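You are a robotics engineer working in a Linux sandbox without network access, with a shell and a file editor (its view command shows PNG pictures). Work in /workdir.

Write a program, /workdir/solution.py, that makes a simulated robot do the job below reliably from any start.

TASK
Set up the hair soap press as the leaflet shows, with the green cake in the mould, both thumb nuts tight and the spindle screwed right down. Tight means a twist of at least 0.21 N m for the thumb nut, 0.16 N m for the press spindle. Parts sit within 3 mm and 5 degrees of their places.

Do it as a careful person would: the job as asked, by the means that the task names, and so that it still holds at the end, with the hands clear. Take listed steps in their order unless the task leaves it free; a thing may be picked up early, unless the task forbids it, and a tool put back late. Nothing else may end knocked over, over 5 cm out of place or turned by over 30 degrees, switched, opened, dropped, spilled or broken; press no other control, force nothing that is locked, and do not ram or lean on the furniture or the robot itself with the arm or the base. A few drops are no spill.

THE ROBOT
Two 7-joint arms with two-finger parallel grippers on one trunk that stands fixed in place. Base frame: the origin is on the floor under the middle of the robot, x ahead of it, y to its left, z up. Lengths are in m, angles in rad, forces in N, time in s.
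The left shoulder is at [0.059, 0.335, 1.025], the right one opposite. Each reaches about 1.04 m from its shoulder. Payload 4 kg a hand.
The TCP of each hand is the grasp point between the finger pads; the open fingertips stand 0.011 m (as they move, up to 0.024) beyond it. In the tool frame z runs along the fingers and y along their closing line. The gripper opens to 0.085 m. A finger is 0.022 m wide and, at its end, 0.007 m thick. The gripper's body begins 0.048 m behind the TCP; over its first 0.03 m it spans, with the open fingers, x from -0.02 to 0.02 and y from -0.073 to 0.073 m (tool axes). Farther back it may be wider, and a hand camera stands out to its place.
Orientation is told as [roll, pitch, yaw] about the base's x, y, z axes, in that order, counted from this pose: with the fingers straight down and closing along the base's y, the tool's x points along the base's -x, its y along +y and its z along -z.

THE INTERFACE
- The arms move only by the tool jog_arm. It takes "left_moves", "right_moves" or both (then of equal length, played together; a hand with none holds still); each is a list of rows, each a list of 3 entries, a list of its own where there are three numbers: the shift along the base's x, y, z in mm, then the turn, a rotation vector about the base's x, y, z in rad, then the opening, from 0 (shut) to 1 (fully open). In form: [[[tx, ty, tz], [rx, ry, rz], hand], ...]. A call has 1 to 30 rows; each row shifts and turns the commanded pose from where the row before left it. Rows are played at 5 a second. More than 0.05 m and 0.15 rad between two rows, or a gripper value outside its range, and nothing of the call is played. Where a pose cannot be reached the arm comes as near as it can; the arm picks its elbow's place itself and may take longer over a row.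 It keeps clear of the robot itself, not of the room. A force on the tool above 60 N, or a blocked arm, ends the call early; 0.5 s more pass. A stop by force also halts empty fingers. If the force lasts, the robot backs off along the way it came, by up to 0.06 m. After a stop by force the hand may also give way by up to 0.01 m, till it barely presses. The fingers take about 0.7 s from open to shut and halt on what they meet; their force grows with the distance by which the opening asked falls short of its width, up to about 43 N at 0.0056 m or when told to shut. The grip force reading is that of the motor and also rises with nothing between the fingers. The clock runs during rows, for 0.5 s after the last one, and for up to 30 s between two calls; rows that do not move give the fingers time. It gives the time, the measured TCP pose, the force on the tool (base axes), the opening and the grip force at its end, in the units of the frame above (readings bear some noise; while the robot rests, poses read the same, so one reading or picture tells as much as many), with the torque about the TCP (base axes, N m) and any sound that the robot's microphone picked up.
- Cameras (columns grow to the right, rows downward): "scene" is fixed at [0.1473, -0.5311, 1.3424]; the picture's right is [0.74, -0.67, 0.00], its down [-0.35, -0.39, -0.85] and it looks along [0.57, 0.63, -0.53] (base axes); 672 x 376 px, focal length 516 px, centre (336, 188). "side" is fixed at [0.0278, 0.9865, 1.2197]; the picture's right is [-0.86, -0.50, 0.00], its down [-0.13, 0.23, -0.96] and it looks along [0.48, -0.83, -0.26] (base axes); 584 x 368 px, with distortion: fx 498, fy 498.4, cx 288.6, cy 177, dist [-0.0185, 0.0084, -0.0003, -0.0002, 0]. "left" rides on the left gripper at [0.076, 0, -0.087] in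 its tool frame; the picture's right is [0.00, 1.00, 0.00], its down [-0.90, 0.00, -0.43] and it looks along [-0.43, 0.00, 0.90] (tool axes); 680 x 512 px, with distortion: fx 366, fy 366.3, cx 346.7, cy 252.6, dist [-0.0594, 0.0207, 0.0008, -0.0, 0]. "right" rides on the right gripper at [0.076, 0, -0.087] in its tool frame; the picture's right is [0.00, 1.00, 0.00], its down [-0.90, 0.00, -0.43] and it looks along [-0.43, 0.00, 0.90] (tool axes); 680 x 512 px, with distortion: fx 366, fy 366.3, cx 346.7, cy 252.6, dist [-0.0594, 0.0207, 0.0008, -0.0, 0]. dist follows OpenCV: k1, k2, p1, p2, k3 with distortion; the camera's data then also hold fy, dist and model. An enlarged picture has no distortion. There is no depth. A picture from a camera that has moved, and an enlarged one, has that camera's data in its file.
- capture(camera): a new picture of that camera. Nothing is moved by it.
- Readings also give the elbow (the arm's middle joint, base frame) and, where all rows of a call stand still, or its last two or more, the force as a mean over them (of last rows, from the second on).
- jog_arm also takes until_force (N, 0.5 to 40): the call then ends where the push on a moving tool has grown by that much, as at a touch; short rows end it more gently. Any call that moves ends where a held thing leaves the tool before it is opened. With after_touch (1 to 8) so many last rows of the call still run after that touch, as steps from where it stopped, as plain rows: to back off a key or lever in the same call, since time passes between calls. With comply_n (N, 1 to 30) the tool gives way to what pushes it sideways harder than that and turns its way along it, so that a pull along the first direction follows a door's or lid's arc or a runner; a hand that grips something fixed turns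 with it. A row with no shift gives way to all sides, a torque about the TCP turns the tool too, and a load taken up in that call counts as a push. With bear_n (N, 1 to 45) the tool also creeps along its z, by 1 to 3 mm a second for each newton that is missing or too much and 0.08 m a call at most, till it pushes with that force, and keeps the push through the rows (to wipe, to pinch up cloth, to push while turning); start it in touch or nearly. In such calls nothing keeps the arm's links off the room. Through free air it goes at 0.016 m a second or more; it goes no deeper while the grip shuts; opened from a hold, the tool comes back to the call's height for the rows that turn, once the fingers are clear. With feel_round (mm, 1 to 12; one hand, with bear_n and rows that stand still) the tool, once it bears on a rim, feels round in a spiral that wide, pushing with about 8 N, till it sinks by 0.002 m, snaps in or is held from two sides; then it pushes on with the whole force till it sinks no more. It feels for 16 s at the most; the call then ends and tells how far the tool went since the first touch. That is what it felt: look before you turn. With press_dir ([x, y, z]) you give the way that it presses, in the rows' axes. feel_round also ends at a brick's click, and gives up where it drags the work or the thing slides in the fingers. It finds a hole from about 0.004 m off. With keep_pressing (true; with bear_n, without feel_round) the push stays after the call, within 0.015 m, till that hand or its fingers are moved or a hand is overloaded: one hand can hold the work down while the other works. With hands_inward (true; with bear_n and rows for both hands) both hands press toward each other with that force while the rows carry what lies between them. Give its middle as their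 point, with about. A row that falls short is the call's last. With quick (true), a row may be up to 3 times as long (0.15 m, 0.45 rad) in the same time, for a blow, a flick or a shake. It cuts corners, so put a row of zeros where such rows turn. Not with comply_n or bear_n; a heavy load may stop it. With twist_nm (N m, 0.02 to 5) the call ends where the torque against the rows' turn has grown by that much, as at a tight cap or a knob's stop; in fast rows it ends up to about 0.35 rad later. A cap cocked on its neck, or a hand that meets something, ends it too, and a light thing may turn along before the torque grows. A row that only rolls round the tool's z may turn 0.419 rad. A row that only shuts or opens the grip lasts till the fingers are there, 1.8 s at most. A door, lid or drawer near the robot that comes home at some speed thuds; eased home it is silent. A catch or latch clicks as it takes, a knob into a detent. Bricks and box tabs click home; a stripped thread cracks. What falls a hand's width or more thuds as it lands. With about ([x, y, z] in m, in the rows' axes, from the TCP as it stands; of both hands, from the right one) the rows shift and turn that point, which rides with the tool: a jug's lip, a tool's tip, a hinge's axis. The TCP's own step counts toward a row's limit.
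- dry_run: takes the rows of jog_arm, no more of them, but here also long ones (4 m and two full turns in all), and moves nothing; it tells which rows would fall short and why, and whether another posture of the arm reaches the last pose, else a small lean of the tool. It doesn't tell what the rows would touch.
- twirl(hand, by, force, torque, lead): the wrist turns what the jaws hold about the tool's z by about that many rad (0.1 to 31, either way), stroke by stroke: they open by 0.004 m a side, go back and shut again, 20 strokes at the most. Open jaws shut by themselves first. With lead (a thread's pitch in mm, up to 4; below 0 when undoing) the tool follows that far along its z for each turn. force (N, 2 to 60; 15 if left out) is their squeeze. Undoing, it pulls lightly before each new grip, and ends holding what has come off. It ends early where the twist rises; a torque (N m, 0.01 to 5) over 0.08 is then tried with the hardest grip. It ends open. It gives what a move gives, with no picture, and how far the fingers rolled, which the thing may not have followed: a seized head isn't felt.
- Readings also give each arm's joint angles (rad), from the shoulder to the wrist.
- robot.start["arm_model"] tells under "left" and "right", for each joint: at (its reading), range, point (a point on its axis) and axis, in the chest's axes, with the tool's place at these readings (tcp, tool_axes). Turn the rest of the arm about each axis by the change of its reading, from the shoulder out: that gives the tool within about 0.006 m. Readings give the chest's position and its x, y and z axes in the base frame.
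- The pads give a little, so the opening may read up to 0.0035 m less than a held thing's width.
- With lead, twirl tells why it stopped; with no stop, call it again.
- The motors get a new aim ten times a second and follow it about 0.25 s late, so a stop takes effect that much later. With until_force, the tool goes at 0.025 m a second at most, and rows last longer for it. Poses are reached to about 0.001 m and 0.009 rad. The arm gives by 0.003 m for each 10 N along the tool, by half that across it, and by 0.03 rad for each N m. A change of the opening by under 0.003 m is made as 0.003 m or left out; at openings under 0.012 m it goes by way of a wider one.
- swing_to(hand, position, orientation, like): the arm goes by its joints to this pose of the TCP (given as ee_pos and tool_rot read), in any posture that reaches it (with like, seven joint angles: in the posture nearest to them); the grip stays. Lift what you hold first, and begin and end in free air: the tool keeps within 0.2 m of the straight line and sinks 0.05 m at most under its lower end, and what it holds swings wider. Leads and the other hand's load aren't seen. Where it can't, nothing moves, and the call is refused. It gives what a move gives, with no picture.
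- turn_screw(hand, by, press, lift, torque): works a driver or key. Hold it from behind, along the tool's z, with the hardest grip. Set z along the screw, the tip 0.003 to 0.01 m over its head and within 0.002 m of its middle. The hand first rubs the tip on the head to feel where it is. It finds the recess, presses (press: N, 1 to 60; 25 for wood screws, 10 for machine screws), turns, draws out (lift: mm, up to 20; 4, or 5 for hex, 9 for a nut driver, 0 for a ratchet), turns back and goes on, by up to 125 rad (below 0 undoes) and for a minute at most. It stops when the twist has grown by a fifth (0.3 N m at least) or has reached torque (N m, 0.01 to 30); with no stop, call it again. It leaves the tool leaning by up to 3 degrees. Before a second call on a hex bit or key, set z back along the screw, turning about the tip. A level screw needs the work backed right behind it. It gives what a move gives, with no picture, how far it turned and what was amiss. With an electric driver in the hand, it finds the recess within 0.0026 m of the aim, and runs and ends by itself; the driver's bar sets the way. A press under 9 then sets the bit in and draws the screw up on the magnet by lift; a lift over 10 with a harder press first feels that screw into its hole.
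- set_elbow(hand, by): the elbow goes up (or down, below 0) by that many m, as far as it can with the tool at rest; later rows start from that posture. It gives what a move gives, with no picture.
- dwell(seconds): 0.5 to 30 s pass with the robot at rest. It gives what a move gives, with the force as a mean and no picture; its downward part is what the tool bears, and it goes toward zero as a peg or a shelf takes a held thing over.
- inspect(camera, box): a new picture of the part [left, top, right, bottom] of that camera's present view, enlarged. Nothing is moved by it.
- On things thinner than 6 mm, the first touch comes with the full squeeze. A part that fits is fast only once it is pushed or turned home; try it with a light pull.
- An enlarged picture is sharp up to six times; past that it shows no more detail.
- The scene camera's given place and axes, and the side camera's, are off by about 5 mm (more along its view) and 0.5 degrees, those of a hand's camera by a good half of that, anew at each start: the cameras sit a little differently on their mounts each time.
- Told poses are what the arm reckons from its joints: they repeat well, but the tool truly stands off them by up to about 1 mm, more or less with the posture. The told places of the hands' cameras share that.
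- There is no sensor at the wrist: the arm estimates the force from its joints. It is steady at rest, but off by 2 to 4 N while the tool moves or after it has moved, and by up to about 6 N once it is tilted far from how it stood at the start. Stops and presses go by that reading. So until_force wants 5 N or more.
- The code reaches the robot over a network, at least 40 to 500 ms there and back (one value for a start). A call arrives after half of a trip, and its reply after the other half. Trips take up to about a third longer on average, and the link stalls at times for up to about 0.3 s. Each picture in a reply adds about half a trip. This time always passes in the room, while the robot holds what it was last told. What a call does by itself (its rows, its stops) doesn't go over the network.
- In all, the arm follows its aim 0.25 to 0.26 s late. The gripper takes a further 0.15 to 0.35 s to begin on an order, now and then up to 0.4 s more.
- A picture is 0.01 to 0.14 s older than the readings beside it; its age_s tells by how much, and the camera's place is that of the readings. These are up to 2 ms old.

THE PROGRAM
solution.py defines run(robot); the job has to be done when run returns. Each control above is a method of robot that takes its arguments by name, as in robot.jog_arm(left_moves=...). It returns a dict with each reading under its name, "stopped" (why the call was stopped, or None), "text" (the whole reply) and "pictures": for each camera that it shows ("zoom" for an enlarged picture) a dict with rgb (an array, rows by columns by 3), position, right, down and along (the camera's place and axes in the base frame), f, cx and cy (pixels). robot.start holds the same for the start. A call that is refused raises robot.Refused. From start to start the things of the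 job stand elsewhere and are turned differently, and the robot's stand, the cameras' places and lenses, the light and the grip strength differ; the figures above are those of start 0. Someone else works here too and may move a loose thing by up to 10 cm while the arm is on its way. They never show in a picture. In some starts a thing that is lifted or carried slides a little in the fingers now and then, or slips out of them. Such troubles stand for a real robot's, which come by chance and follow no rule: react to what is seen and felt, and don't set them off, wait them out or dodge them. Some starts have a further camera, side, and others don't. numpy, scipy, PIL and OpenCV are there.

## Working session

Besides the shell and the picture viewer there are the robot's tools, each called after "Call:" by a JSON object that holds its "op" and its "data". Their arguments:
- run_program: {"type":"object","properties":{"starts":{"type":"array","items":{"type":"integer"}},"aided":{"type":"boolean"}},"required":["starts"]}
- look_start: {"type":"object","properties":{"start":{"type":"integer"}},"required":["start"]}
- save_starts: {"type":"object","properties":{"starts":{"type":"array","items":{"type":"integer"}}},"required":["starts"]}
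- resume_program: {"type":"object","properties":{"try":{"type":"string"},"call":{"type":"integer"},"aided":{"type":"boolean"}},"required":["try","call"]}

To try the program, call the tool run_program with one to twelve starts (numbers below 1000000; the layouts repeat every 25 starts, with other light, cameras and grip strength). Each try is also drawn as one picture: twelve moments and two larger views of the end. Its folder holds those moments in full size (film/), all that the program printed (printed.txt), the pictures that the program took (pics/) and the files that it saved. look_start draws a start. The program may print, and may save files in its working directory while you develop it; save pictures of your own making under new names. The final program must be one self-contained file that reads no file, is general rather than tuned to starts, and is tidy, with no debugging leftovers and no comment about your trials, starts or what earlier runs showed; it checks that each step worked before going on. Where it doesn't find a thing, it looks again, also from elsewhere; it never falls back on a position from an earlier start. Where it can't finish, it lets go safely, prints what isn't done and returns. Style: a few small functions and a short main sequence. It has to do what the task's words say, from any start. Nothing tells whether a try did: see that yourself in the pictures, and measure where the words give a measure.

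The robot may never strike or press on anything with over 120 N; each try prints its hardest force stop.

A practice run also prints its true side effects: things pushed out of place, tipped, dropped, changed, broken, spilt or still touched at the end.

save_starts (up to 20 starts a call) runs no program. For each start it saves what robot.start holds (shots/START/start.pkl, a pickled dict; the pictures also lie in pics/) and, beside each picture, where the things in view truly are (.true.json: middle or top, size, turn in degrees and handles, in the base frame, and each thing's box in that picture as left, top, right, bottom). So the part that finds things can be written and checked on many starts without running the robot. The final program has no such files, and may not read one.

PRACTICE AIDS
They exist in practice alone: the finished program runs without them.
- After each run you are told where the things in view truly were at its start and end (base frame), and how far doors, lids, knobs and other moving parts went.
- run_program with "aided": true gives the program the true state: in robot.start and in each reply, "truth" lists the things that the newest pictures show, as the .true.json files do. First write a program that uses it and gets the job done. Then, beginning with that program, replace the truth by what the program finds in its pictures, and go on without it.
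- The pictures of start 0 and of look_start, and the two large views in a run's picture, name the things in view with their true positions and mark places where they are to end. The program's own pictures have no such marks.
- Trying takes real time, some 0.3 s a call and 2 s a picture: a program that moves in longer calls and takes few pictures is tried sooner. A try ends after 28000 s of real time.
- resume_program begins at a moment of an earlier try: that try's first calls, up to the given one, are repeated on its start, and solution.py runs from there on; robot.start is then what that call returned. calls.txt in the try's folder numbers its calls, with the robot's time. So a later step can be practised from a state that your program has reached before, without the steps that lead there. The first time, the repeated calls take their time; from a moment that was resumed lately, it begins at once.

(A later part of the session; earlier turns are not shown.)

Call:
{"op": "run_program", "data": {"starts": [38,39,40,41,42,43,44,45,46,47,48,49], "aided": true}}

```text
start 38: the program ran to its end; ended at 656 s after 263 calls; force stops 0; side effects: none; picture: runs/054_start38/film.png
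truly, at the start (base frame, m): press base middle [0.733, 0.135, 0.808], turned -91.0 degrees; flower die middle [0.616, 0.102, 0.763], turned 72.0 degrees; mould ring middle [0.74, 0.29, 0.776], turned -91.0 degrees; soap cake middle [0.603, 0.367, 0.765], turned -73.0 degrees; press piston middle [0.773, 0.383, 0.77], turned -70.0 degrees; press bridge middle [0.54, 0.177, 0.761], turned -93.0 degrees; thumb nut middle [0.565, 0.008, 0.761], turned 153.0 degrees; thumb nut middle [0.617, -0.052, 0.761], turned 113.0 degrees; press spindle middle [0.698, -0.071, 0.775], turned 90.0 degrees; shampoo bar middle [0.638, -0.19, 0.755], turned -94.0 degrees; green mailer left inner wall middle [0.658, -0.301, 0.746], turned to 0.0 degrees (shut 90.0, open 0.0); green mailer left front ear middle [0.571, -0.38, 0.746], turned to -0.0 degrees (shut 90.0, open 0.0); parts stand middle [0.75, -0.045, 0.766], turned -91.0 degrees; green mailer left wall top middle [0.658, -0.335, 0.746], turned to 0.0 degrees (shut 90.0, open 0.0); hair oil carton middle [0.758, -0.185, 0.756], turned -94.0 degrees
truly, at the end (base frame, m): press base middle [0.733, 0.135, 0.808], turned -91.0 degrees; flower die middle [0.734, 0.135, 0.772], turned 49.0 degrees; mould ring middle [0.734, 0.135, 0.793], turned -129.0 degrees; soap cake middle [0.733, 0.135, 0.792], turned -86.0 degrees; press piston middle [0.734, 0.135, 0.819], turned -84.0 degrees; press bridge middle [0.733, 0.136, 0.846], turned -91.0 degrees; thumb nut middle [0.734, 0.205, 0.867], turned 178.0 degrees; thumb nut middle [0.732, 0.065, 0.867], turned 122.0 degrees; press spindle middle [0.733, 0.136, 0.872], turned -151.0 degrees; green mailer front wall middle [0.57, -0.5, 0.746], turned to 0.0 degrees (shut 90.0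, open 0.0); green mailer left front ear middle [0.571, -0.38, 0.746], turned to -0.0 degrees (shut 90.0, open 0.0); green mailer right front ear middle [0.572, -0.62, 0.746], turned to -0.0 degrees (shut 90.0, open 0.0); green mailer middle [0.658, -0.5, 0.746], turned -90.0 degrees; green mailer left outer wall middle [0.658, -0.37, 0.746], turned to -0.0 degrees (shut 90.0, open 0.0); green mailer right outer wall middle [0.658, -0.63, 0.746], turned to -0.0 degrees (shut 90.0, open 0.0); green mailer left wall top middle [0.658, -0.335, 0.746], turned to 0.0 degrees (shut 90.0, open 0.0)
truly, parts that move: green mailer left inner wall turns from 90 (shut) to 0 (open) degrees: 0 at the start, 0 to 0 on the way, 0 at the end; green mailer left front ear turns from 90 (shut) to 0 (open) degrees: -0 at the start, -0 to -0 on the way, -0 at the end; green mailer left wall top turns from 90 (shut) to 0 (open) degrees: 0 at the start, 0 to 0 on the way, 0 at the end; green mailer left outer wall turns from 90 (shut) to 0 (open) degrees: -0 at the start, -0 to -0 on the way, -0 at the end; green mailer front wall turns from 90 (shut) to 0 (open) degrees: 0 at the start, 0 to 0 on the way, 0 at the end; green mailer right front ear turns from 90 (shut) to 0 (open) degrees: -0 at the start, -0 to -0 on the way, -0 at the end; green mailer right outer wall turns from 90 (shut) to 0 (open) degrees: -0 at the start, -0 to -0 on the way, -0 at the end; green mailer left back ear turns from 90 (shut) to 0 (open) degrees: 0 at the start, 0 to 0 on the way, 0 at the end

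start 39: the program ran to its end; ended at 647 s after 277 calls; force stops 0; side effects: none; picture: runs/054_start39/film.png
truly, at the start (base frame, m): press base middle [0.717, -0.076, 0.808], turned -88.0 degrees; flower die middle [0.548, 0.147, 0.763], turned -88.0 degrees; mould ring middle [0.717, 0.079, 0.776], turned -88.0 degrees; soap cake middle [0.636, 0.083, 0.765], turned 166.0 degrees; press piston middle [0.716, 0.19, 0.766], turned -140.0 degrees; press bridge middle [0.592, -0.08, 0.761], turned -88.0 degrees; thumb nut middle [0.548, -0.171, 0.761], turned -76.0 degrees; thumb nut middle [0.538, -0.267, 0.761], turned 108.0 degrees; press spindle middle [0.672, -0.229, 0.775], turned -25.0 degrees
truly, at the end (base frame, m): press base middle [0.717, -0.076, 0.808], turned -88.0 degrees; flower die middle [0.716, -0.076, 0.772], turned -71.0 degrees; mould ring middle [0.716, -0.076, 0.793], turned -115.0 degrees; soap cake middle [0.717, -0.077, 0.792], turned 138.0 degrees; press piston middle [0.716, -0.076, 0.819], turned -152.0 degrees; press bridge middle [0.718, -0.077, 0.846], turned -88.0 degrees; thumb nut middle [0.715, -0.006, 0.867], turned -69.0 degrees; thumb nut middle [0.719, -0.146, 0.867], turned 109.0 degrees; press spindle middle [0.718, -0.077, 0.872], turned -98.0 degrees; green mailer left front ear middle [0.571, -0.58, 0.746], turned to -0.0 degrees (shut 90.0, open 0.0); green mailer left inner wall middle [0.658, -0.501, 0.746], turned to 0.0 degrees (shut 90.0, open 0.0); green mailer left wall top middle [0.658, -0.535, 0.746], turned to 0.0 degrees (shut 90.0, open 0.0); shampoo bar middle [0.638, -0.39, 0.755], turned -94.0 degrees; green mailer left outer wall middle [0.658, -0.57, 0.746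], turned to -0.0 degrees (shut 90.0, open 0.0); green mailer front wall middle [0.57, -0.7, 0.746], turned to 0.0 degrees (shut 90.0, open 0.0); green mailer left back ear middle [0.745, -0.58, 0.746], turned to 0.0 degrees (shut 90.0, open 0.0)
truly, parts that move: green mailer left inner wall turns from 90 (shut) to 0 (open) degrees: 0 at the start, 0 to 0 on the way, 0 at the end; green mailer left front ear turns from 90 (shut) to 0 (open) degrees: -0 at the start, -0 to -0 on the way, -0 at the end; green mailer left wall top turns from 90 (shut) to 0 (open) degrees: 0 at the start, 0 to 0 on the way, 0 at the end; green mailer left outer wall turns from 90 (shut) to 0 (open) degrees: -0 at the start, -0 to -0 on the way, -0 at the end; green mailer front wall turns from 90 (shut) to 0 (open) degrees: 0 at the start, 0 to 0 on the way, 0 at the end; green mailer left back ear turns from 90 (shut) to 0 (open) degrees: 0 at the start, 0 to 0 on the way, 0 at the end

start 40: the program ran to its end; ended at 890 s after 361 calls; force stops 0; side effects: none; picture: runs/054_start40/film.png
truly, at the start (base frame, m): press base middle [0.727, -0.035, 0.808], turned -85.0 degrees; flower die middle [0.577, 0.219, 0.763], turned -74.0 degrees; mould ring middle [0.729, 0.143, 0.776], turned -88.0 degrees; soap cake middle [0.65, 0.138, 0.765], turned 115.0 degrees; press piston middle [0.713, 0.237, 0.77], turned 151.0 degrees; press bridge middle [0.606, 0.007, 0.761], turned 107.0 degrees; thumb nut middle [0.549, -0.166, 0.761], turned 13.0 degrees; thumb nut middle [0.585, -0.234, 0.761], turned -144.0 degrees; press spindle middle [0.721, -0.264, 0.775], turned 5.0 degrees; shampoo bar middle [0.638, -0.34, 0.755], turned -94.0 degrees
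truly, at the end (base frame, m): press base middle [0.727, -0.035, 0.808], turned -85.0 degrees; flower die middle [0.728, -0.034, 0.772], turned -121.0 degrees; mould ring middle [0.728, -0.034, 0.793], turned -76.0 degrees; soap cake middle [0.727, -0.036, 0.792], turned 103.0 degrees; press piston middle [0.728, -0.034, 0.819], turned 139.0 degrees; press bridge middle [0.727, -0.034, 0.846], turned 95.0 degrees; thumb nut middle [0.721, 0.035, 0.867], turned 31.0 degrees; thumb nut middle [0.732, -0.105, 0.867], turned -133.0 degrees; press spindle middle [0.727, -0.034, 0.872], turned -136.0 degrees; green mailer left front ear middle [0.571, -0.53, 0.746], turned to -0.0 degrees (shut 90.0, open 0.0); green mailer left wall top middle [0.658, -0.485, 0.746], turned to 0.0 degrees (shut 90.0, open 0.0); green mailer left outer wall middle [0.658, -0.52, 0.746], turned to -0.0 degrees (shut 90.0, open 0.0); green mailer left inner wall middle [0.658, -0.451, 0.746], turned to 0.0 degrees (shut 90.0, open 0.0); green mailer front wall middle [0.57, -0.65, 0.746], turned to 0.0 degrees (shut 90.0, open 0.0); shampoo bar middle [0.638, -0.34, 0.755], turned -94.0 degrees; green mailer middle [0.658, -0.65, 0.746], turned -90.0 degrees
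truly, parts that move: green mailer left inner wall turns from 90 (shut) to 0 (open) degrees: 0 at the start, 0 to 0 on the way, 0 at the end; green mailer left wall top turns from 90 (shut) to 0 (open) degrees: 0 at the start, 0 to 0 on the way, 0 at the end; green mailer left front ear turns from 90 (shut) to 0 (open) degrees: -0 at the start, -0 to -0 on the way, -0 at the end; green mailer left outer wall turns from 90 (shut) to 0 (open) degrees: -0 at the start, -0 to -0 on the way, -0 at the end; green mailer front wall turns from 90 (shut) to 0 (open) degrees: 0 at the start, 0 to 0 on the way, 0 at the end; green mailer left back ear turns from 90 (shut) to 0 (open) degrees: 0 at the start, 0 to 0 on the way, 0 at the end

start 41: the program ran to its end; ended at 910 s after 324 calls; force stops 0; side effects: none; picture: runs/054_start41/film.png
truly, at the start (base frame, m): press base middle [0.713, -0.083, 0.808], turned -92.0 degrees; flower die middle [0.582, 0.157, 0.763], turned -32.0 degrees; mould ring middle [0.689, 0.057, 0.776], turned -6.0 degrees; soap cake middle [0.681, 0.183, 0.761], turned -43.0 degrees; press piston middle [0.778, 0.158, 0.77], turned -133.0 degrees; press bridge middle [0.588, -0.079, 0.761], turned -92.0 degrees; thumb nut middle [0.535, -0.183, 0.761], turned 31.0 degrees; thumb nut middle [0.531, -0.296, 0.761], turned 123.0 degrees; press spindle middle [0.737, -0.193, 0.775], turned 56.0 degrees; parts stand middle [0.728, -0.263, 0.766], turned -92.0 degrees; shampoo bar middle [0.638, -0.39, 0.755], turned -94.0 degrees; work board middle [0.778, -0.085, 0.749], turned -92.0 degrees; hair oil carton middle [0.758, -0.385, 0.756], turned -94.0 degrees; green mailer left inner wall middle [0.658, -0.501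, 0.746], turned to 0.0 degrees (shut 90.0, open 0.0)
truly, at the end (base frame, m): press base middle [0.713, -0.082, 0.808], turned -92.0 degrees; flower die middle [0.713, -0.082, 0.772], turned -34.0 degrees; mould ring middle [0.713, -0.083, 0.793], turned -36.0 degrees; soap cake middle [0.712, -0.082, 0.792], turned -56.0 degrees; press piston middle [0.713, -0.083, 0.819], turned -154.0 degrees; press bridge middle [0.714, -0.082, 0.846], turned -92.0 degrees; thumb nut middle [0.715, -0.012, 0.867], turned 38.0 degrees; thumb nut middle [0.711, -0.152, 0.867], turned 132.0 degrees; press spindle middle [0.714, -0.082, 0.872], turned 96.0 degrees; green mailer left front ear middle [0.571, -0.58, 0.746], turned to -0.0 degrees (shut 90.0, open 0.0); green mailer left inner wall middle [0.658, -0.501, 0.746], turned to 0.0 degrees (shut 90.0, open 0.0); green mailer left wall top middle [0.658, -0.535, 0.746], turned to 0.0 degrees (shut 90.0, open 0.0); shampoo bar middle [0.638, -0.39, 0.755], turned -94.0 degrees; green mailer left outer wall middle [0.658, -0.57, 0.746], turned to -0.0 degrees (shut 90.0, open 0.0); green mailer front wall middle [0.57, -0.7, 0.746], turned to 0.0 degrees (shut 90.0, open 0.0); green mailer middle [0.658, -0.7, 0.746], turned -90.0 degrees
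truly, parts that move: green mailer left inner wall turns from 90 (shut) to 0 (open) degrees: 0 at the start, 0 to 0 on the way, 0 at the end; green mailer left front ear turns from 90 (shut) to 0 (open) degrees: -0 at the start, -0 to -0 on the way, -0 at the end; green mailer left wall top turns from 90 (shut) to 0 (open) degrees: 0 at the start, 0 to 0 on the way, 0 at the end; green mailer left outer wall turns from 90 (shut) to 0 (open) degrees: -0 at the start, -0 to -0 on the way, -0 at the end; green mailer front wall turns from 90 (shut) to 0 (open) degrees: 0 at the start, 0 to 0 on the way, 0 at the end; green mailer left back ear turns from 90 (shut) to 0 (open) degrees: 0 at the start, 0 to 0 on the way, 0 at the end

start 42: the program ran to its end; ended at 775 s after 314 calls; force stops 0; side effects: none; picture: runs/054_start42/film.png
truly, at the start (base frame, m): press base middle [0.731, 0.018, 0.808], turned -90.0 degrees; flower die middle [0.567, 0.163, 0.763], turned -72.0 degrees; mould ring middle [0.736, 0.173, 0.776], turned -90.0 degrees; soap cake middle [0.659, 0.156, 0.765], turned 108.0 degrees; press piston middle [0.602, 0.284, 0.766], turned -69.0 degrees; press bridge middle [0.606, 0.017, 0.761], turned -90.0 degrees; thumb nut middle [0.547, -0.055, 0.761], turned -173.0 degrees; thumb nut middle [0.561, -0.133, 0.761], turned 2.0 degrees; press spindle middle [0.689, -0.129, 0.775], turned 3.0 degrees; shampoo bar middle [0.638, -0.29, 0.755], turned -94.0 degrees
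truly, at the end (base frame, m): press base middle [0.731, 0.018, 0.808], turned -90.0 degrees; flower die middle [0.731, 0.017, 0.772], turned -93.0 degrees; mould ring middle [0.732, 0.017, 0.793], turned -131.0 degrees; soap cake middle [0.731, 0.019, 0.792], turned -146.0 degrees; press piston middle [0.733, 0.017, 0.819], turned -87.0 degrees; press bridge middle [0.732, 0.017, 0.846], turned -90.0 degrees; thumb nut middle [0.731, 0.088, 0.867], turned -153.0 degrees; thumb nut middle [0.732, -0.052, 0.867], turned 4.0 degrees; press spindle middle [0.732, 0.017, 0.872], turned 150.0 degrees; green mailer left front ear middle [0.572, -0.48, 0.746], turned to -0.0 degrees (shut 90.0, open 0.0); green mailer front wall middle [0.57, -0.6, 0.746], turned to 0.0 degrees (shut 90.0, open 0.0); green mailer left outer wall middle [0.658, -0.47, 0.746], turned to -0.0 degrees (shut 90.0, open 0.0); green mailer left wall top middle [0.658, -0.435, 0.746], turned to 0.0 degrees (shut 90.0, open 0.0); green mailer left inner wall middle [0.658, -0.401, 0.746], turned to 0.0 degrees (shut 90.0, open 0.0); green mailer middle [0.658, -0.6, 0.746], turned -90.0 degrees; green mailer right front ear middle [0.572, -0.72, 0.746], turned to -0.0 degrees (shut 90.0, open 0.0)
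truly, parts that move: green mailer left inner wall turns from 90 (shut) to 0 (open) degrees: 0 at the start, 0 to 0 on the way, 0 at the end; green mailer left front ear turns from 90 (shut) to 0 (open) degrees: -0 at the start, -0 to -0 on the way, -0 at the end; green mailer left wall top turns from 90 (shut) to 0 (open) degrees: 0 at the start, 0 to 0 on the way, 0 at the end; green mailer left outer wall turns from 90 (shut) to 0 (open) degrees: -0 at the start, -0 to -0 on the way, -0 at the end; green mailer front wall turns from 90 (shut) to 0 (open) degrees: 0 at the start, 0 to 0 on the way, 0 at the end; green mailer left back ear turns from 90 (shut) to 0 (open) degrees: 0 at the start, 0 to 0 on the way, 0 at the end; green mailer right front ear turns from 90 (shut) to 0 (open) degrees: -0 at the start, -0 to -0 on the way, -0 at the end

start 43: the program ran to its end; ended at 1328 s after 457 calls; force stops 0; side effects: none; picture: runs/054_start43/film.png
truly, at the start (base frame, m): press base middle [0.713, 0.03, 0.808], turned -90.0 degrees; flower die middle [0.593, 0.18, 0.763], turned -90.0 degrees; mould ring middle [0.742, 0.169, 0.776], turned 2.0 degrees; soap cake middle [0.661, 0.169, 0.765], turned 78.0 degrees; press piston middle [0.735, 0.264, 0.77], turned -48.0 degrees; press bridge middle [0.541, 0.048, 0.761], turned -103.0 degrees; thumb nut middle [0.628, -0.11, 0.761], turned -90.0 degrees; thumb nut middle [0.562, -0.128, 0.761], turned -28.0 degrees; press spindle middle [0.735, -0.245, 0.76], turned -57.0 degrees; shampoo bar middle [0.638, -0.29, 0.755], turned -94.0 degrees; parts stand middle [0.733, -0.15, 0.766], turned -90.0 degrees; green mailer left inner wall middle [0.658, -0.401, 0.746], turned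 to 0.0 degrees (shut 90.0, open 0.0); hair oil carton middle [0.761, -0.289, 0.756], turned -88.0 degrees; green mailer left front ear middle [0.572, -0.48, 0.746], turned to -0.0 degrees (shut 90.0, open 0.0); green mailer left wall top middle [0.658, -0.435, 0.746], turned to 0.0 degrees (shut 90.0, open 0.0); green mailer left outer wall middle [0.658, -0.47, 0.746], turned to -0.0 degrees (shut 90.0, open 0.0)
truly, at the end (base frame, m): press base middle [0.713, 0.03, 0.808], turned -90.0 degrees; flower die middle [0.713, 0.03, 0.772], turned -109.0 degrees; mould ring middle [0.713, 0.03, 0.793], turned 11.0 degrees; soap cake middle [0.713, 0.029, 0.792], turned 68.0 degrees; press piston middle [0.713, 0.03, 0.819], turned -59.0 degrees; press bridge middle [0.713, 0.031, 0.846], turned -90.0 degrees; thumb nut middle [0.713, 0.1, 0.867], turned -52.0 degrees; thumb nut middle [0.713, -0.04, 0.867], turned -31.0 degrees; press spindle middle [0.713, 0.031, 0.872], turned 110.0 degrees; green mailer left front ear middle [0.572, -0.48, 0.746], turned to -0.0 degrees (shut 90.0, open 0.0); green mailer front wall middle [0.57, -0.6, 0.746], turned to 0.0 degrees (shut 90.0, open 0.0); green mailer left outer wall middle [0.658, -0.47, 0.746], turned to -0.0 degrees (shut 90.0, open 0.0); green mailer left wall top middle [0.658, -0.435, 0.746], turned to 0.0 degrees (shut 90.0, open 0.0); green mailer left inner wall middle [0.658, -0.401, 0.746], turned to 0.0 degrees (shut 90.0, open 0.0); green mailer middle [0.658, -0.6, 0.746], turned -90.0 degrees; green mailer left back ear middle [0.745, -0.48, 0.746], turned to 0.0 degrees (shut 90.0, open 0.0)
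truly, parts that move: green mailer left inner wall turns from 90 (shut) to 0 (open) degrees: 0 at the start, 0 to 0 on the way, 0 at the end; green mailer left front ear turns from 90 (shut) to 0 (open) degrees: -0 at the start, -0 to -0 on the way, -0 at the end; green mailer left wall top turns from 90 (shut) to 0 (open) degrees: 0 at the start, 0 to 0 on the way, 0 at the end; green mailer left outer wall turns from 90 (shut) to 0 (open) degrees: -0 at the start, -0 to -0 on the way, -0 at the end; green mailer front wall turns from 90 (shut) to 0 (open) degrees: 0 at the start, 0 to 0 on the way, 0 at the end; green mailer left back ear turns from 90 (shut) to 0 (open) degrees: 0 at the start, 0 to 0 on the way, 0 at the end; green mailer right front ear turns from 90 (shut) to 0 (open) degrees: -0 at the start, -0 to -0 on the way, -0 at the end

start 44: the program ran to its end; ended at 742 s after 311 calls; force stops 0; side effects: none; picture: runs/054_start44/film.png
truly, at the start (base frame, m): press base middle [0.726, -0.092, 0.808], turned -89.0 degrees; flower die middle [0.575, 0.164, 0.761], turned 111.0 degrees; mould ring middle [0.742, 0.132, 0.776], turned 17.0 degrees; soap cake middle [0.636, 0.068, 0.765], turned -142.0 degrees; press piston middle [0.859, 0.178, 0.766], turned -133.0 degrees; press bridge middle [0.544, -0.094, 0.761], turned -88.0 degrees; thumb nut middle [0.629, -0.161, 0.761], turned 121.0 degrees; thumb nut middle [0.547, -0.259, 0.761], turned 100.0 degrees; press spindle middle [0.72, -0.325, 0.775], turned -2.0 degrees; shampoo bar middle [0.638, -0.39, 0.755], turned -94.0 degrees; parts stand middle [0.75, -0.271, 0.766], turned -89.0 degrees; hair oil carton middle [0.758, -0.385, 0.756], turned -94.0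 degrees; green mailer left inner wall middle [0.658, -0.501, 0.746], turned to 0.0 degrees (shut 90.0, open 0.0); work board middle [0.791, -0.09, 0.749], turned -89.0 degrees; green mailer left wall top middle [0.658, -0.535, 0.746], turned to 0.0 degrees (shut 90.0, open 0.0); green mailer left front ear middle [0.572, -0.58, 0.746], turned to -0.0 degrees (shut 90.0, open 0.0)
truly, at the end (base frame, m): press base middle [0.726, -0.092, 0.808], turned -89.0 degrees; flower die middle [0.727, -0.091, 0.772], turned 73.0 degrees; mould ring middle [0.727, -0.091, 0.793], turned 34.0 degrees; soap cake middle [0.726, -0.093, 0.792], turned -149.0 degrees; press piston middle [0.727, -0.091, 0.819], turned -142.0 degrees; press bridge middle [0.727, -0.092, 0.846], turned -89.0 degrees; thumb nut middle [0.725, -0.022, 0.867], turned 131.0 degrees; thumb nut middle [0.728, -0.162, 0.867], turned 103.0 degrees; press spindle middle [0.727, -0.092, 0.872], turned 151.0 degrees; green mailer left front ear middle [0.572, -0.58, 0.746], turned to -0.0 degrees (shut 90.0, open 0.0); green mailer left inner wall middle [0.658, -0.501, 0.746], turned to 0.0 degrees (shut 90.0, open 0.0); green mailer left wall top middle [0.658, -0.535, 0.746], turned to 0.0 degrees (shut 90.0, open 0.0); shampoo bar middle [0.638, -0.39, 0.755], turned -94.0 degrees; green mailer left outer wall middle [0.658, -0.57, 0.746], turned to -0.0 degrees (shut 90.0, open 0.0); green mailer front wall middle [0.571, -0.7, 0.746], turned to 0.0 degrees (shut 90.0, open 0.0); green mailer middle [0.658, -0.7, 0.746], turned -90.0 degrees
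truly, parts that move: green mailer left inner wall turns from 90 (shut) to 0 (open) degrees: 0 at the start, 0 to 0 on the way, 0 at the end; green mailer left wall top turns from 90 (shut) to 0 (open) degrees: 0 at the start, 0 to 0 on the way, 0 at the end; green mailer left front ear turns from 90 (shut) to 0 (open) degrees: -0 at the start, -0 to -0 on the way, -0 at the end; green mailer left outer wall turns from 90 (shut) to 0 (open) degrees: -0 at the start, -0 to -0 on the way, -0 at the end; green mailer front wall turns from 90 (shut) to 0 (open) degrees: 0 at the start, 0 to 0 on the way, 0 at the end; green mailer left back ear turns from 90 (shut) to 0 (open) degrees: 0 at the start, 0 to 0 on the way, 0 at the end

start 45: the program ran to its end; ended at 819 s after 337 calls; force stops 0; side effects: none; picture: runs/054_start45/film.png
truly, at the start (base frame, m): press base middle [0.715, 0.107, 0.808], turned -35.0 degrees; flower die middle [0.529, 0.312, 0.763], turned 119.0 degrees; mould ring middle [0.713, 0.285, 0.776], turned -92.0 degrees; soap cake middle [0.649, 0.362, 0.765], turned 93.0 degrees; press piston middle [0.743, 0.391, 0.767], turned 136.0 degrees; press bridge middle [0.579, 0.134, 0.761], turned -92.0 degrees; thumb nut middle [0.563, -0.003, 0.761], turned 9.0 degrees; thumb nut middle [0.647, -0.082, 0.761], turned -12.0 degrees; press spindle middle [0.77, -0.154, 0.765], turned -70.0 degrees; shampoo bar middle [0.638, -0.19, 0.755], turned -94.0 degrees; parts stand middle [0.719, -0.05, 0.766], turned -92.0 degrees; green mailer left inner wall middle [0.658, -0.301, 0.746], turned to 0.0 degrees (shut 90.0, open 0.0); hair oil carton middle [0.774, -0.183, 0.756], turned -94.0 degrees; green mailer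 left wall top middle [0.658, -0.335, 0.746], turned to 0.0 degrees (shut 90.0, open 0.0); green mailer left front ear middle [0.571, -0.38, 0.746], turned to -0.0 degrees (shut 90.0, open 0.0); green mailer left outer wall middle [0.658, -0.37, 0.746], turned to -0.0 degrees (shut 90.0, open 0.0)
truly, at the end (base frame, m): press base middle [0.715, 0.107, 0.808], turned -35.0 degrees; flower die middle [0.715, 0.107, 0.772], turned 104.0 degrees; mould ring middle [0.715, 0.107, 0.793], turned -106.0 degrees; soap cake middle [0.715, 0.107, 0.792], turned 72.0 degrees; press piston middle [0.715, 0.106, 0.819], turned 116.0 degrees; press bridge middle [0.716, 0.107, 0.846], turned -35.0 degrees; thumb nut middle [0.658, 0.147, 0.867], turned 23.0 degrees; thumb nut middle [0.773, 0.067, 0.867], turned 4.0 degrees; press spindle middle [0.716, 0.107, 0.872], turned 33.0 degrees; green mailer front wall middle [0.57, -0.5, 0.746], turned to 0.0 degrees (shut 90.0, open 0.0); green mailer right front ear middle [0.571, -0.62, 0.746], turned to -0.0 degrees (shut 90.0, open 0.0); green mailer left front ear middle [0.571, -0.38, 0.746], turned to -0.0 degrees (shut 90.0, open 0.0); green mailer middle [0.658, -0.5, 0.746], turned -90.0 degrees; green mailer right outer wall middle [0.658, -0.63, 0.746], turned to -0.0 degrees (shut 90.0, open 0.0); green mailer left outer wall middle [0.658, -0.37, 0.746], turned to -0.0 degrees (shut 90.0, open 0.0); green mailer right wall top middle [0.658, -0.665, 0.746], turned to 0.0 degrees (shut 90.0, open 0.0)
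truly, parts that move: green mailer left inner wall turns from 90 (shut) to 0 (open) degrees: 0 at the start, 0 to 0 on the way, 0 at the end; green mailer left wall top turns from 90 (shut) to 0 (open) degrees: 0 at the start, 0 to 0 on the way, 0 at the end; green mailer left front ear turns from 90 (shut) to 0 (open) degrees: -0 at the start, -0 to -0 on the way, -0 at the end; green mailer left outer wall turns from 90 (shut) to 0 (open) degrees: -0 at the start, -0 to -0 on the way, -0 at the end; green mailer front wall turns from 90 (shut) to 0 (open) degrees: 0 at the start, 0 to 0 on the way, 0 at the end; green mailer right front ear turns from 90 (shut) to 0 (open) degrees: -0 at the start, -0 to -0 on the way, -0 at the end; green mailer right outer wall turns from 90 (shut) to 0 (open) degrees: -0 at the start, -0 to -0 on the way, -0 at the end; green mailer left back ear turns from 90 (shut) to 0 (open) degrees: 0 at the start, 0 to 0 on the way, 0 at the end

start 46: the program ran to its end; ended at 610 s after 272 calls; force stops 0; side effects: none; picture: runs/054_start46/film.png
truly, at the start (base frame, m): press base middle [0.713, 0.08, 0.808], turned -90.0 degrees; flower die middle [0.677, 0.34, 0.761], turned -173.0 degrees; mould ring middle [0.718, 0.235, 0.776], turned -90.0 degrees; soap cake middle [0.594, 0.329, 0.765], turned -131.0 degrees; press piston middle [0.554, 0.245, 0.77], turned -53.0 degrees; press bridge middle [0.595, 0.09, 0.761], turned 73.0 degrees; thumb nut middle [0.518, -0.087, 0.761], turned -177.0 degrees; thumb nut middle [0.592, -0.134, 0.761], turned -13.0 degrees; press spindle middle [0.672, -0.193, 0.76], turned -131.0 degrees; shampoo bar middle [0.638, -0.24, 0.755], turned -94.0 degrees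; parts stand middle [0.733, -0.1, 0.766], turned -90.0 degrees; green mailer left inner wall middle [0.658, -0.351, 0.746], turned to 0.0 degrees (shut 90.0, open 0.0); hair oil carton middle [0.758, -0.235, 0.756], turned -94.0 degrees; green mailer left front ear middle [0.571, -0.43, 0.746], turned to -0.0 degrees (shut 90.0, open 0.0); green mailer left wall top middle [0.658, -0.385, 0.746], turned to 0.0 degrees (shut 90.0, open 0.0)
truly, at the end (base frame, m): press base middle [0.713, 0.08, 0.808], turned -90.0 degrees; flower die middle [0.713, 0.079, 0.772], turned 147.0 degrees; mould ring middle [0.714, 0.079, 0.793], turned -119.0 degrees; soap cake middle [0.713, 0.08, 0.792], turned -145.0 degrees; press piston middle [0.714, 0.079, 0.819], turned -61.0 degrees; press bridge middle [0.713, 0.08, 0.846], turned 90.0 degrees; thumb nut middle [0.713, 0.15, 0.867], turned -156.0 degrees; thumb nut middle [0.713, 0.01, 0.867], turned -3.0 degrees; press spindle middle [0.713, 0.08, 0.872], turned -10.0 degrees; green mailer front wall middle [0.57, -0.55, 0.746], turned to 0.0 degrees (shut 90.0, open 0.0); green mailer left front ear middle [0.571, -0.43, 0.746], turned to -0.0 degrees (shut 90.0, open 0.0); green mailer middle [0.658, -0.55, 0.746], turned -90.0 degrees; green mailer left outer wall middle [0.658, -0.42, 0.746], turned to -0.0 degrees (shut 90.0, open 0.0); green mailer right front ear middle [0.571, -0.67, 0.746], turned to -0.0 degrees (shut 90.0, open 0.0); green mailer left wall top middle [0.658, -0.385, 0.746], turned to 0.0 degrees (shut 90.0, open 0.0); green mailer left inner wall middle [0.658, -0.351, 0.746], turned to 0.0 degrees (shut 90.0, open 0.0)
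truly, parts that move: green mailer left inner wall turns from 90 (shut) to 0 (open) degrees: 0 at the start, 0 to 0 on the way, 0 at the end; green mailer left front ear turns from 90 (shut) to 0 (open) degrees: -0 at the start, -0 to -0 on the way, -0 at the end; green mailer left wall top turns from 90 (shut) to 0 (open) degrees: 0 at the start, 0 to 0 on the way, 0 at the end; green mailer left outer wall turns from 90 (shut) to 0 (open) degrees: -0 at the start, -0 to -0 on the way, -0 at the end; green mailer front wall turns from 90 (shut) to 0 (open) degrees: 0 at the start, 0 to 0 on the way, 0 at the end; green mailer right front ear turns from 90 (shut) to 0 (open) degrees: -0 at the start, -0 to -0 on the way, -0 at the end; green mailer left back ear turns from 90 (shut) to 0 (open) degrees: 0 at the start, 0 to 0 on the way, 0 at the end

start 47: the program ran to its end; ended at 1369 s after 536 calls; force stops 0; side effects: none; picture: runs/054_start47/film.png
truly, at the start (base frame, m): press base middle [0.717, 0.079, 0.808], turned -85.0 degrees; flower die middle [0.565, 0.243, 0.763], turned 21.0 degrees; mould ring middle [0.71, 0.234, 0.776], turned -85.0 degrees; soap cake middle [0.639, 0.338, 0.761], turned -56.0 degrees; press piston middle [0.768, 0.344, 0.768], turned -148.0 degrees; press bridge middle [0.593, 0.069, 0.761], turned -85.0 degrees; thumb nut middle [0.661, -0.047, 0.761], turned 86.0 degrees; thumb nut middle [0.612, -0.128, 0.761], turned -3.0 degrees; press spindle middle [0.83, -0.077, 0.775], turned 24.0 degrees; shampoo bar middle [0.638, -0.24, 0.755], turned -94.0 degrees; parts stand middle [0.752, -0.099, 0.766], turned -85.0 degrees
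truly, at the end (base frame, m): press base middle [0.717, 0.079, 0.808], turned -85.0 degrees; flower die middle [0.718, 0.078, 0.772], turned 3.0 degrees; mould ring middle [0.719, 0.078, 0.793], turned -111.0 degrees; soap cake middle [0.718, 0.079, 0.792], turned -85.0 degrees; press piston middle [0.719, 0.078, 0.819], turned -174.0 degrees; press bridge middle [0.721, 0.079, 0.858], turned -88.0 degrees; thumb nut middle [0.684, 0.098, 0.781], turned 88.0 degrees; thumb nut middle [0.612, -0.128, 0.761], turned -3.0 degrees; press spindle middle [0.83, -0.077, 0.775], turned 24.0 degrees; green mailer front wall middle [0.57, -0.55, 0.746], turned to 0.0 degrees (shut 90.0, open 0.0); green mailer left front ear middle [0.572, -0.43, 0.746], turned to -0.0 degrees (shut 90.0, open 0.0); green mailer middle [0.658, -0.55, 0.746], turned -90.0 degrees; green mailer left outer wall middle [0.658, -0.42, 0.746], turned to -0.0 degrees (shut 90.0, open 0.0); green mailer right front ear middle [0.572, -0.67, 0.746], turned to -0.0 degrees (shut 90.0, open 0.0); green mailer left wall top middle [0.658, -0.385, 0.746], turned to 0.0 degrees (shut 90.0, open 0.0); green mailer left inner wall middle [0.658, -0.351, 0.746], turned to 0.0 degrees (shut 90.0, open 0.0)
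truly, parts that move: green mailer left inner wall turns from 90 (shut) to 0 (open) degrees: 0 at the start, 0 to 0 on the way, 0 at the end; green mailer left front ear turns from 90 (shut) to 0 (open) degrees: -0 at the start, -0 to -0 on the way, -0 at the end; green mailer left wall top turns from 90 (shut) to 0 (open) degrees: 0 at the start, 0 to 0 on the way, 0 at the end; green mailer left outer wall turns from 90 (shut) to 0 (open) degrees: -0 at the start, -0 to -0 on the way, -0 at the end; green mailer front wall turns from 90 (shut) to 0 (open) degrees: 0 at the start, 0 to 0 on the way, 0 at the end; green mailer back wall turns from 90 (shut) to 0 (open) degrees: -0 at the start, -0 to -0 on the way, -0 at the end; green mailer right front ear turns from 90 (shut) to 0 (open) degrees: -0 at the start, -0 to -0 on the way, -0 at the end
Stopped: the thumb nut is not in its place. Not done: thumb nut, thumb nut, press spindle.

start 48: the program ran to its end; ended at 599 s after 251 calls; force stops 0; side effects: none; picture: runs/054_start48/film.png
truly, at the start (base frame, m): press base middle [0.717, 0.084, 0.808], turned -91.0 degrees; flower die middle [0.599, 0.236, 0.763], turned -91.0 degrees; mould ring middle [0.724, 0.239, 0.776], turned -91.0 degrees; soap cake middle [0.597, 0.315, 0.765], turned -74.0 degrees; press piston middle [0.803, 0.261, 0.77], turned 69.0 degrees; press bridge middle [0.592, 0.086, 0.761], turned -91.0 degrees; thumb nut middle [0.581, -0.068, 0.761], turned -2.0 degrees; thumb nut middle [0.564, -0.173, 0.756], turned 74.0 degrees; press spindle middle [0.753, -0.206, 0.76], turned -127.0 degrees; shampoo bar middle [0.638, -0.24, 0.755], turned -94.0 degrees; parts stand middle [0.734, -0.097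, 0.766], turned -91.0 degrees; green mailer left inner wall middle [0.658, -0.351, 0.746], turned to 0.0 degrees (shut 90.0, open 0.0); work board middle [0.782, 0.083, 0.749], turned -91.0 degrees; hair oil carton middle [0.758, -0.24, 0.756], turned -88.0 degrees
truly, at the end (base frame, m): press base middle [0.717, 0.084, 0.808], turned -91.0 degrees; flower die middle [0.716, 0.084, 0.772], turned -117.0 degrees; mould ring middle [0.715, 0.084, 0.793], turned -120.0 degrees; soap cake middle [0.716, 0.083, 0.792], turned -95.0 degrees; press piston middle [0.715, 0.084, 0.819], turned 53.0 degrees; press bridge middle [0.718, 0.083, 0.846], turned -91.0 degrees; thumb nut middle [0.718, 0.154, 0.867], turned 26.0 degrees; thumb nut middle [0.716, 0.014, 0.867], turned 23.0 degrees; press spindle middle [0.718, 0.083, 0.872], turned 89.0 degrees; green mailer front wall middle [0.57, -0.55, 0.746], turned to 0.0 degrees (shut 90.0, open 0.0); green mailer left front ear middle [0.571, -0.43, 0.746], turned to -0.0 degrees (shut 90.0, open 0.0); green mailer middle [0.658, -0.55, 0.746], turned -90.0 degrees; green mailer left outer wall middle [0.658, -0.42, 0.746], turned to -0.0 degrees (shut 90.0, open 0.0); green mailer right front ear middle [0.571, -0.67, 0.746], turned to -0.0 degrees (shut 90.0, open 0.0); green mailer left wall top middle [0.658, -0.385, 0.746], turned to 0.0 degrees (shut 90.0, open 0.0); green mailer left inner wall middle [0.658, -0.351, 0.746], turned to 0.0 degrees (shut 90.0, open 0.0)
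truly, parts that move: green mailer left inner wall turns from 90 (shut) to 0 (open) degrees: 0 at the start, 0 to 0 on the way, 0 at the end; green mailer left front ear turns from 90 (shut) to 0 (open) degrees: -0 at the start, -0 to -0 on the way, -0 at the end; green mailer left wall top turns from 90 (shut) to 0 (open) degrees: 0 at the start, 0 to 0 on the way, 0 at the end; green mailer left outer wall turns from 90 (shut) to 0 (open) degrees: -0 at the start, -0 to -0 on the way, -0 at the end; green mailer front wall turns from 90 (shut) to 0 (open) degrees: 0 at the start, 0 to 0 on the way, 0 at the end; green mailer right front ear turns from 90 (shut) to 0 (open) degrees: -0 at the start, -0 to -0 on the way, -0 at the end; green mailer left back ear turns from 90 (shut) to 0 (open) degrees: 0 at the start, 0 to 0 on the way, 0 at the end

start 49: the program ran to its end; ended at 725 s after 262 calls; force stops 0; side effects: none; picture: runs/054_start49/film.png
truly, at the start (base frame, m): press base middle [0.713, 0.03, 0.808], turned -90.0 degrees; flower die middle [0.531, 0.221, 0.763], turned 176.0 degrees; mould ring middle [0.669, 0.187, 0.776], turned -59.0 degrees; soap cake middle [0.612, 0.295, 0.761], turned -103.0 degrees; press piston middle [0.746, 0.271, 0.77], turned -158.0 degrees; press bridge middle [0.587, 0.063, 0.761], turned 82.0 degrees; thumb nut middle [0.648, -0.122, 0.761], turned 2.0 degrees; thumb nut middle [0.529, -0.147, 0.761], turned 23.0 degrees; press spindle middle [0.675, -0.219, 0.766], turned 94.0 degrees; shampoo bar middle [0.638, -0.29, 0.755], turned -94.0 degrees; parts stand middle [0.733, -0.15, 0.766], turned -90.0 degrees; green mailer left inner wall middle [0.658, -0.401, 0.746], turned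 to 0.0 degrees (shut 90.0, open 0.0); hair oil carton middle [0.758, -0.285, 0.756], turned -94.0 degrees; green mailer left wall top middle [0.658, -0.435, 0.746], turned to 0.0 degrees (shut 90.0, open 0.0); green mailer left front ear middle [0.572, -0.48, 0.746], turned to -0.0 degrees (shut 90.0, open 0.0); green mailer left outer wall middle [0.658, -0.47, 0.746], turned to -0.0 degrees (shut 90.0, open 0.0)
truly, at the end (base frame, m): press base middle [0.713, 0.03, 0.808], turned -90.0 degrees; flower die middle [0.713, 0.031, 0.772], turned 154.0 degrees; mould ring middle [0.714, 0.03, 0.793], turned -84.0 degrees; soap cake middle [0.714, 0.03, 0.792], turned -127.0 degrees; press piston middle [0.713, 0.03, 0.819], turned -168.0 degrees; press bridge middle [0.713, 0.031, 0.846], turned 90.0 degrees; thumb nut middle [0.713, 0.1, 0.867], turned 22.0 degrees; thumb nut middle [0.713, -0.04, 0.867], turned 23.0 degrees; press spindle middle [0.713, 0.031, 0.872], turned -149.0 degrees; green mailer left front ear middle [0.572, -0.48, 0.746], turned to -0.0 degrees (shut 90.0, open 0.0); green mailer front wall middle [0.57, -0.6, 0.746], turned to 0.0 degrees (shut 90.0, open 0.0); green mailer left outer wall middle [0.658, -0.47, 0.746], turned to -0.0 degrees (shut 90.0, open 0.0); green mailer left wall top middle [0.658, -0.435, 0.746], turned to 0.0 degrees (shut 90.0, open 0.0); green mailer middle [0.658, -0.6, 0.746], turned -90.0 degrees; green mailer left inner wall middle [0.658, -0.401, 0.746], turned to 0.0 degrees (shut 90.0, open 0.0); green mailer right front ear middle [0.572, -0.72, 0.746], turned to -0.0 degrees (shut 90.0, open 0.0)
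truly, parts that move: green mailer left inner wall turns from 90 (shut) to 0 (open) degrees: 0 at the start, 0 to 0 on the way, 0 at the end; green mailer left wall top turns from 90 (shut) to 0 (open) degrees: 0 at the start, 0 to 0 on the way, 0 at the end; green mailer left front ear turns from 90 (shut) to 0 (open) degrees: -0 at the start, -0 to -0 on the way, -0 at the end; green mailer left outer wall turns from 90 (shut) to 0 (open) degrees: -0 at the start, -0 to -0 on the way, -0 at the end; green mailer front wall turns from 90 (shut) to 0 (open) degrees: 0 at the start, 0 to 0 on the way, 0 at the end; green mailer right front ear turns from 90 (shut) to 0 (open) degrees: -0 at the start, -0 to -0 on the way, -0 at the end; green mailer left back ear turns from 90 (shut) to 0 (open) degrees: 0 at the start, 0 to 0 on the way, 0 at the end
```

```bash
cd /workdir; ls; ls runs | tail -20; wc -l src/*.py
```

```text
dev
pics
runs
shots
solution.py
src
start0
tr.py
051_start14
052_start14
053_start19
053_start20
053_start21
053_start22
053_start23
053_start24
054_start38
054_start39
054_start40
054_start41
054_start42
054_start43
054_start44
054_start45
054_start46
054_start47
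054_start48
054_start49
   83 src/a_head.py
  201 src/b_shapes.py
  210 src/c_vision.py
  160 src/d_arm.py
  119 src/e_plan.py
  168 src/f_bench.py
  305 src/g_job.py
 1246 total
```

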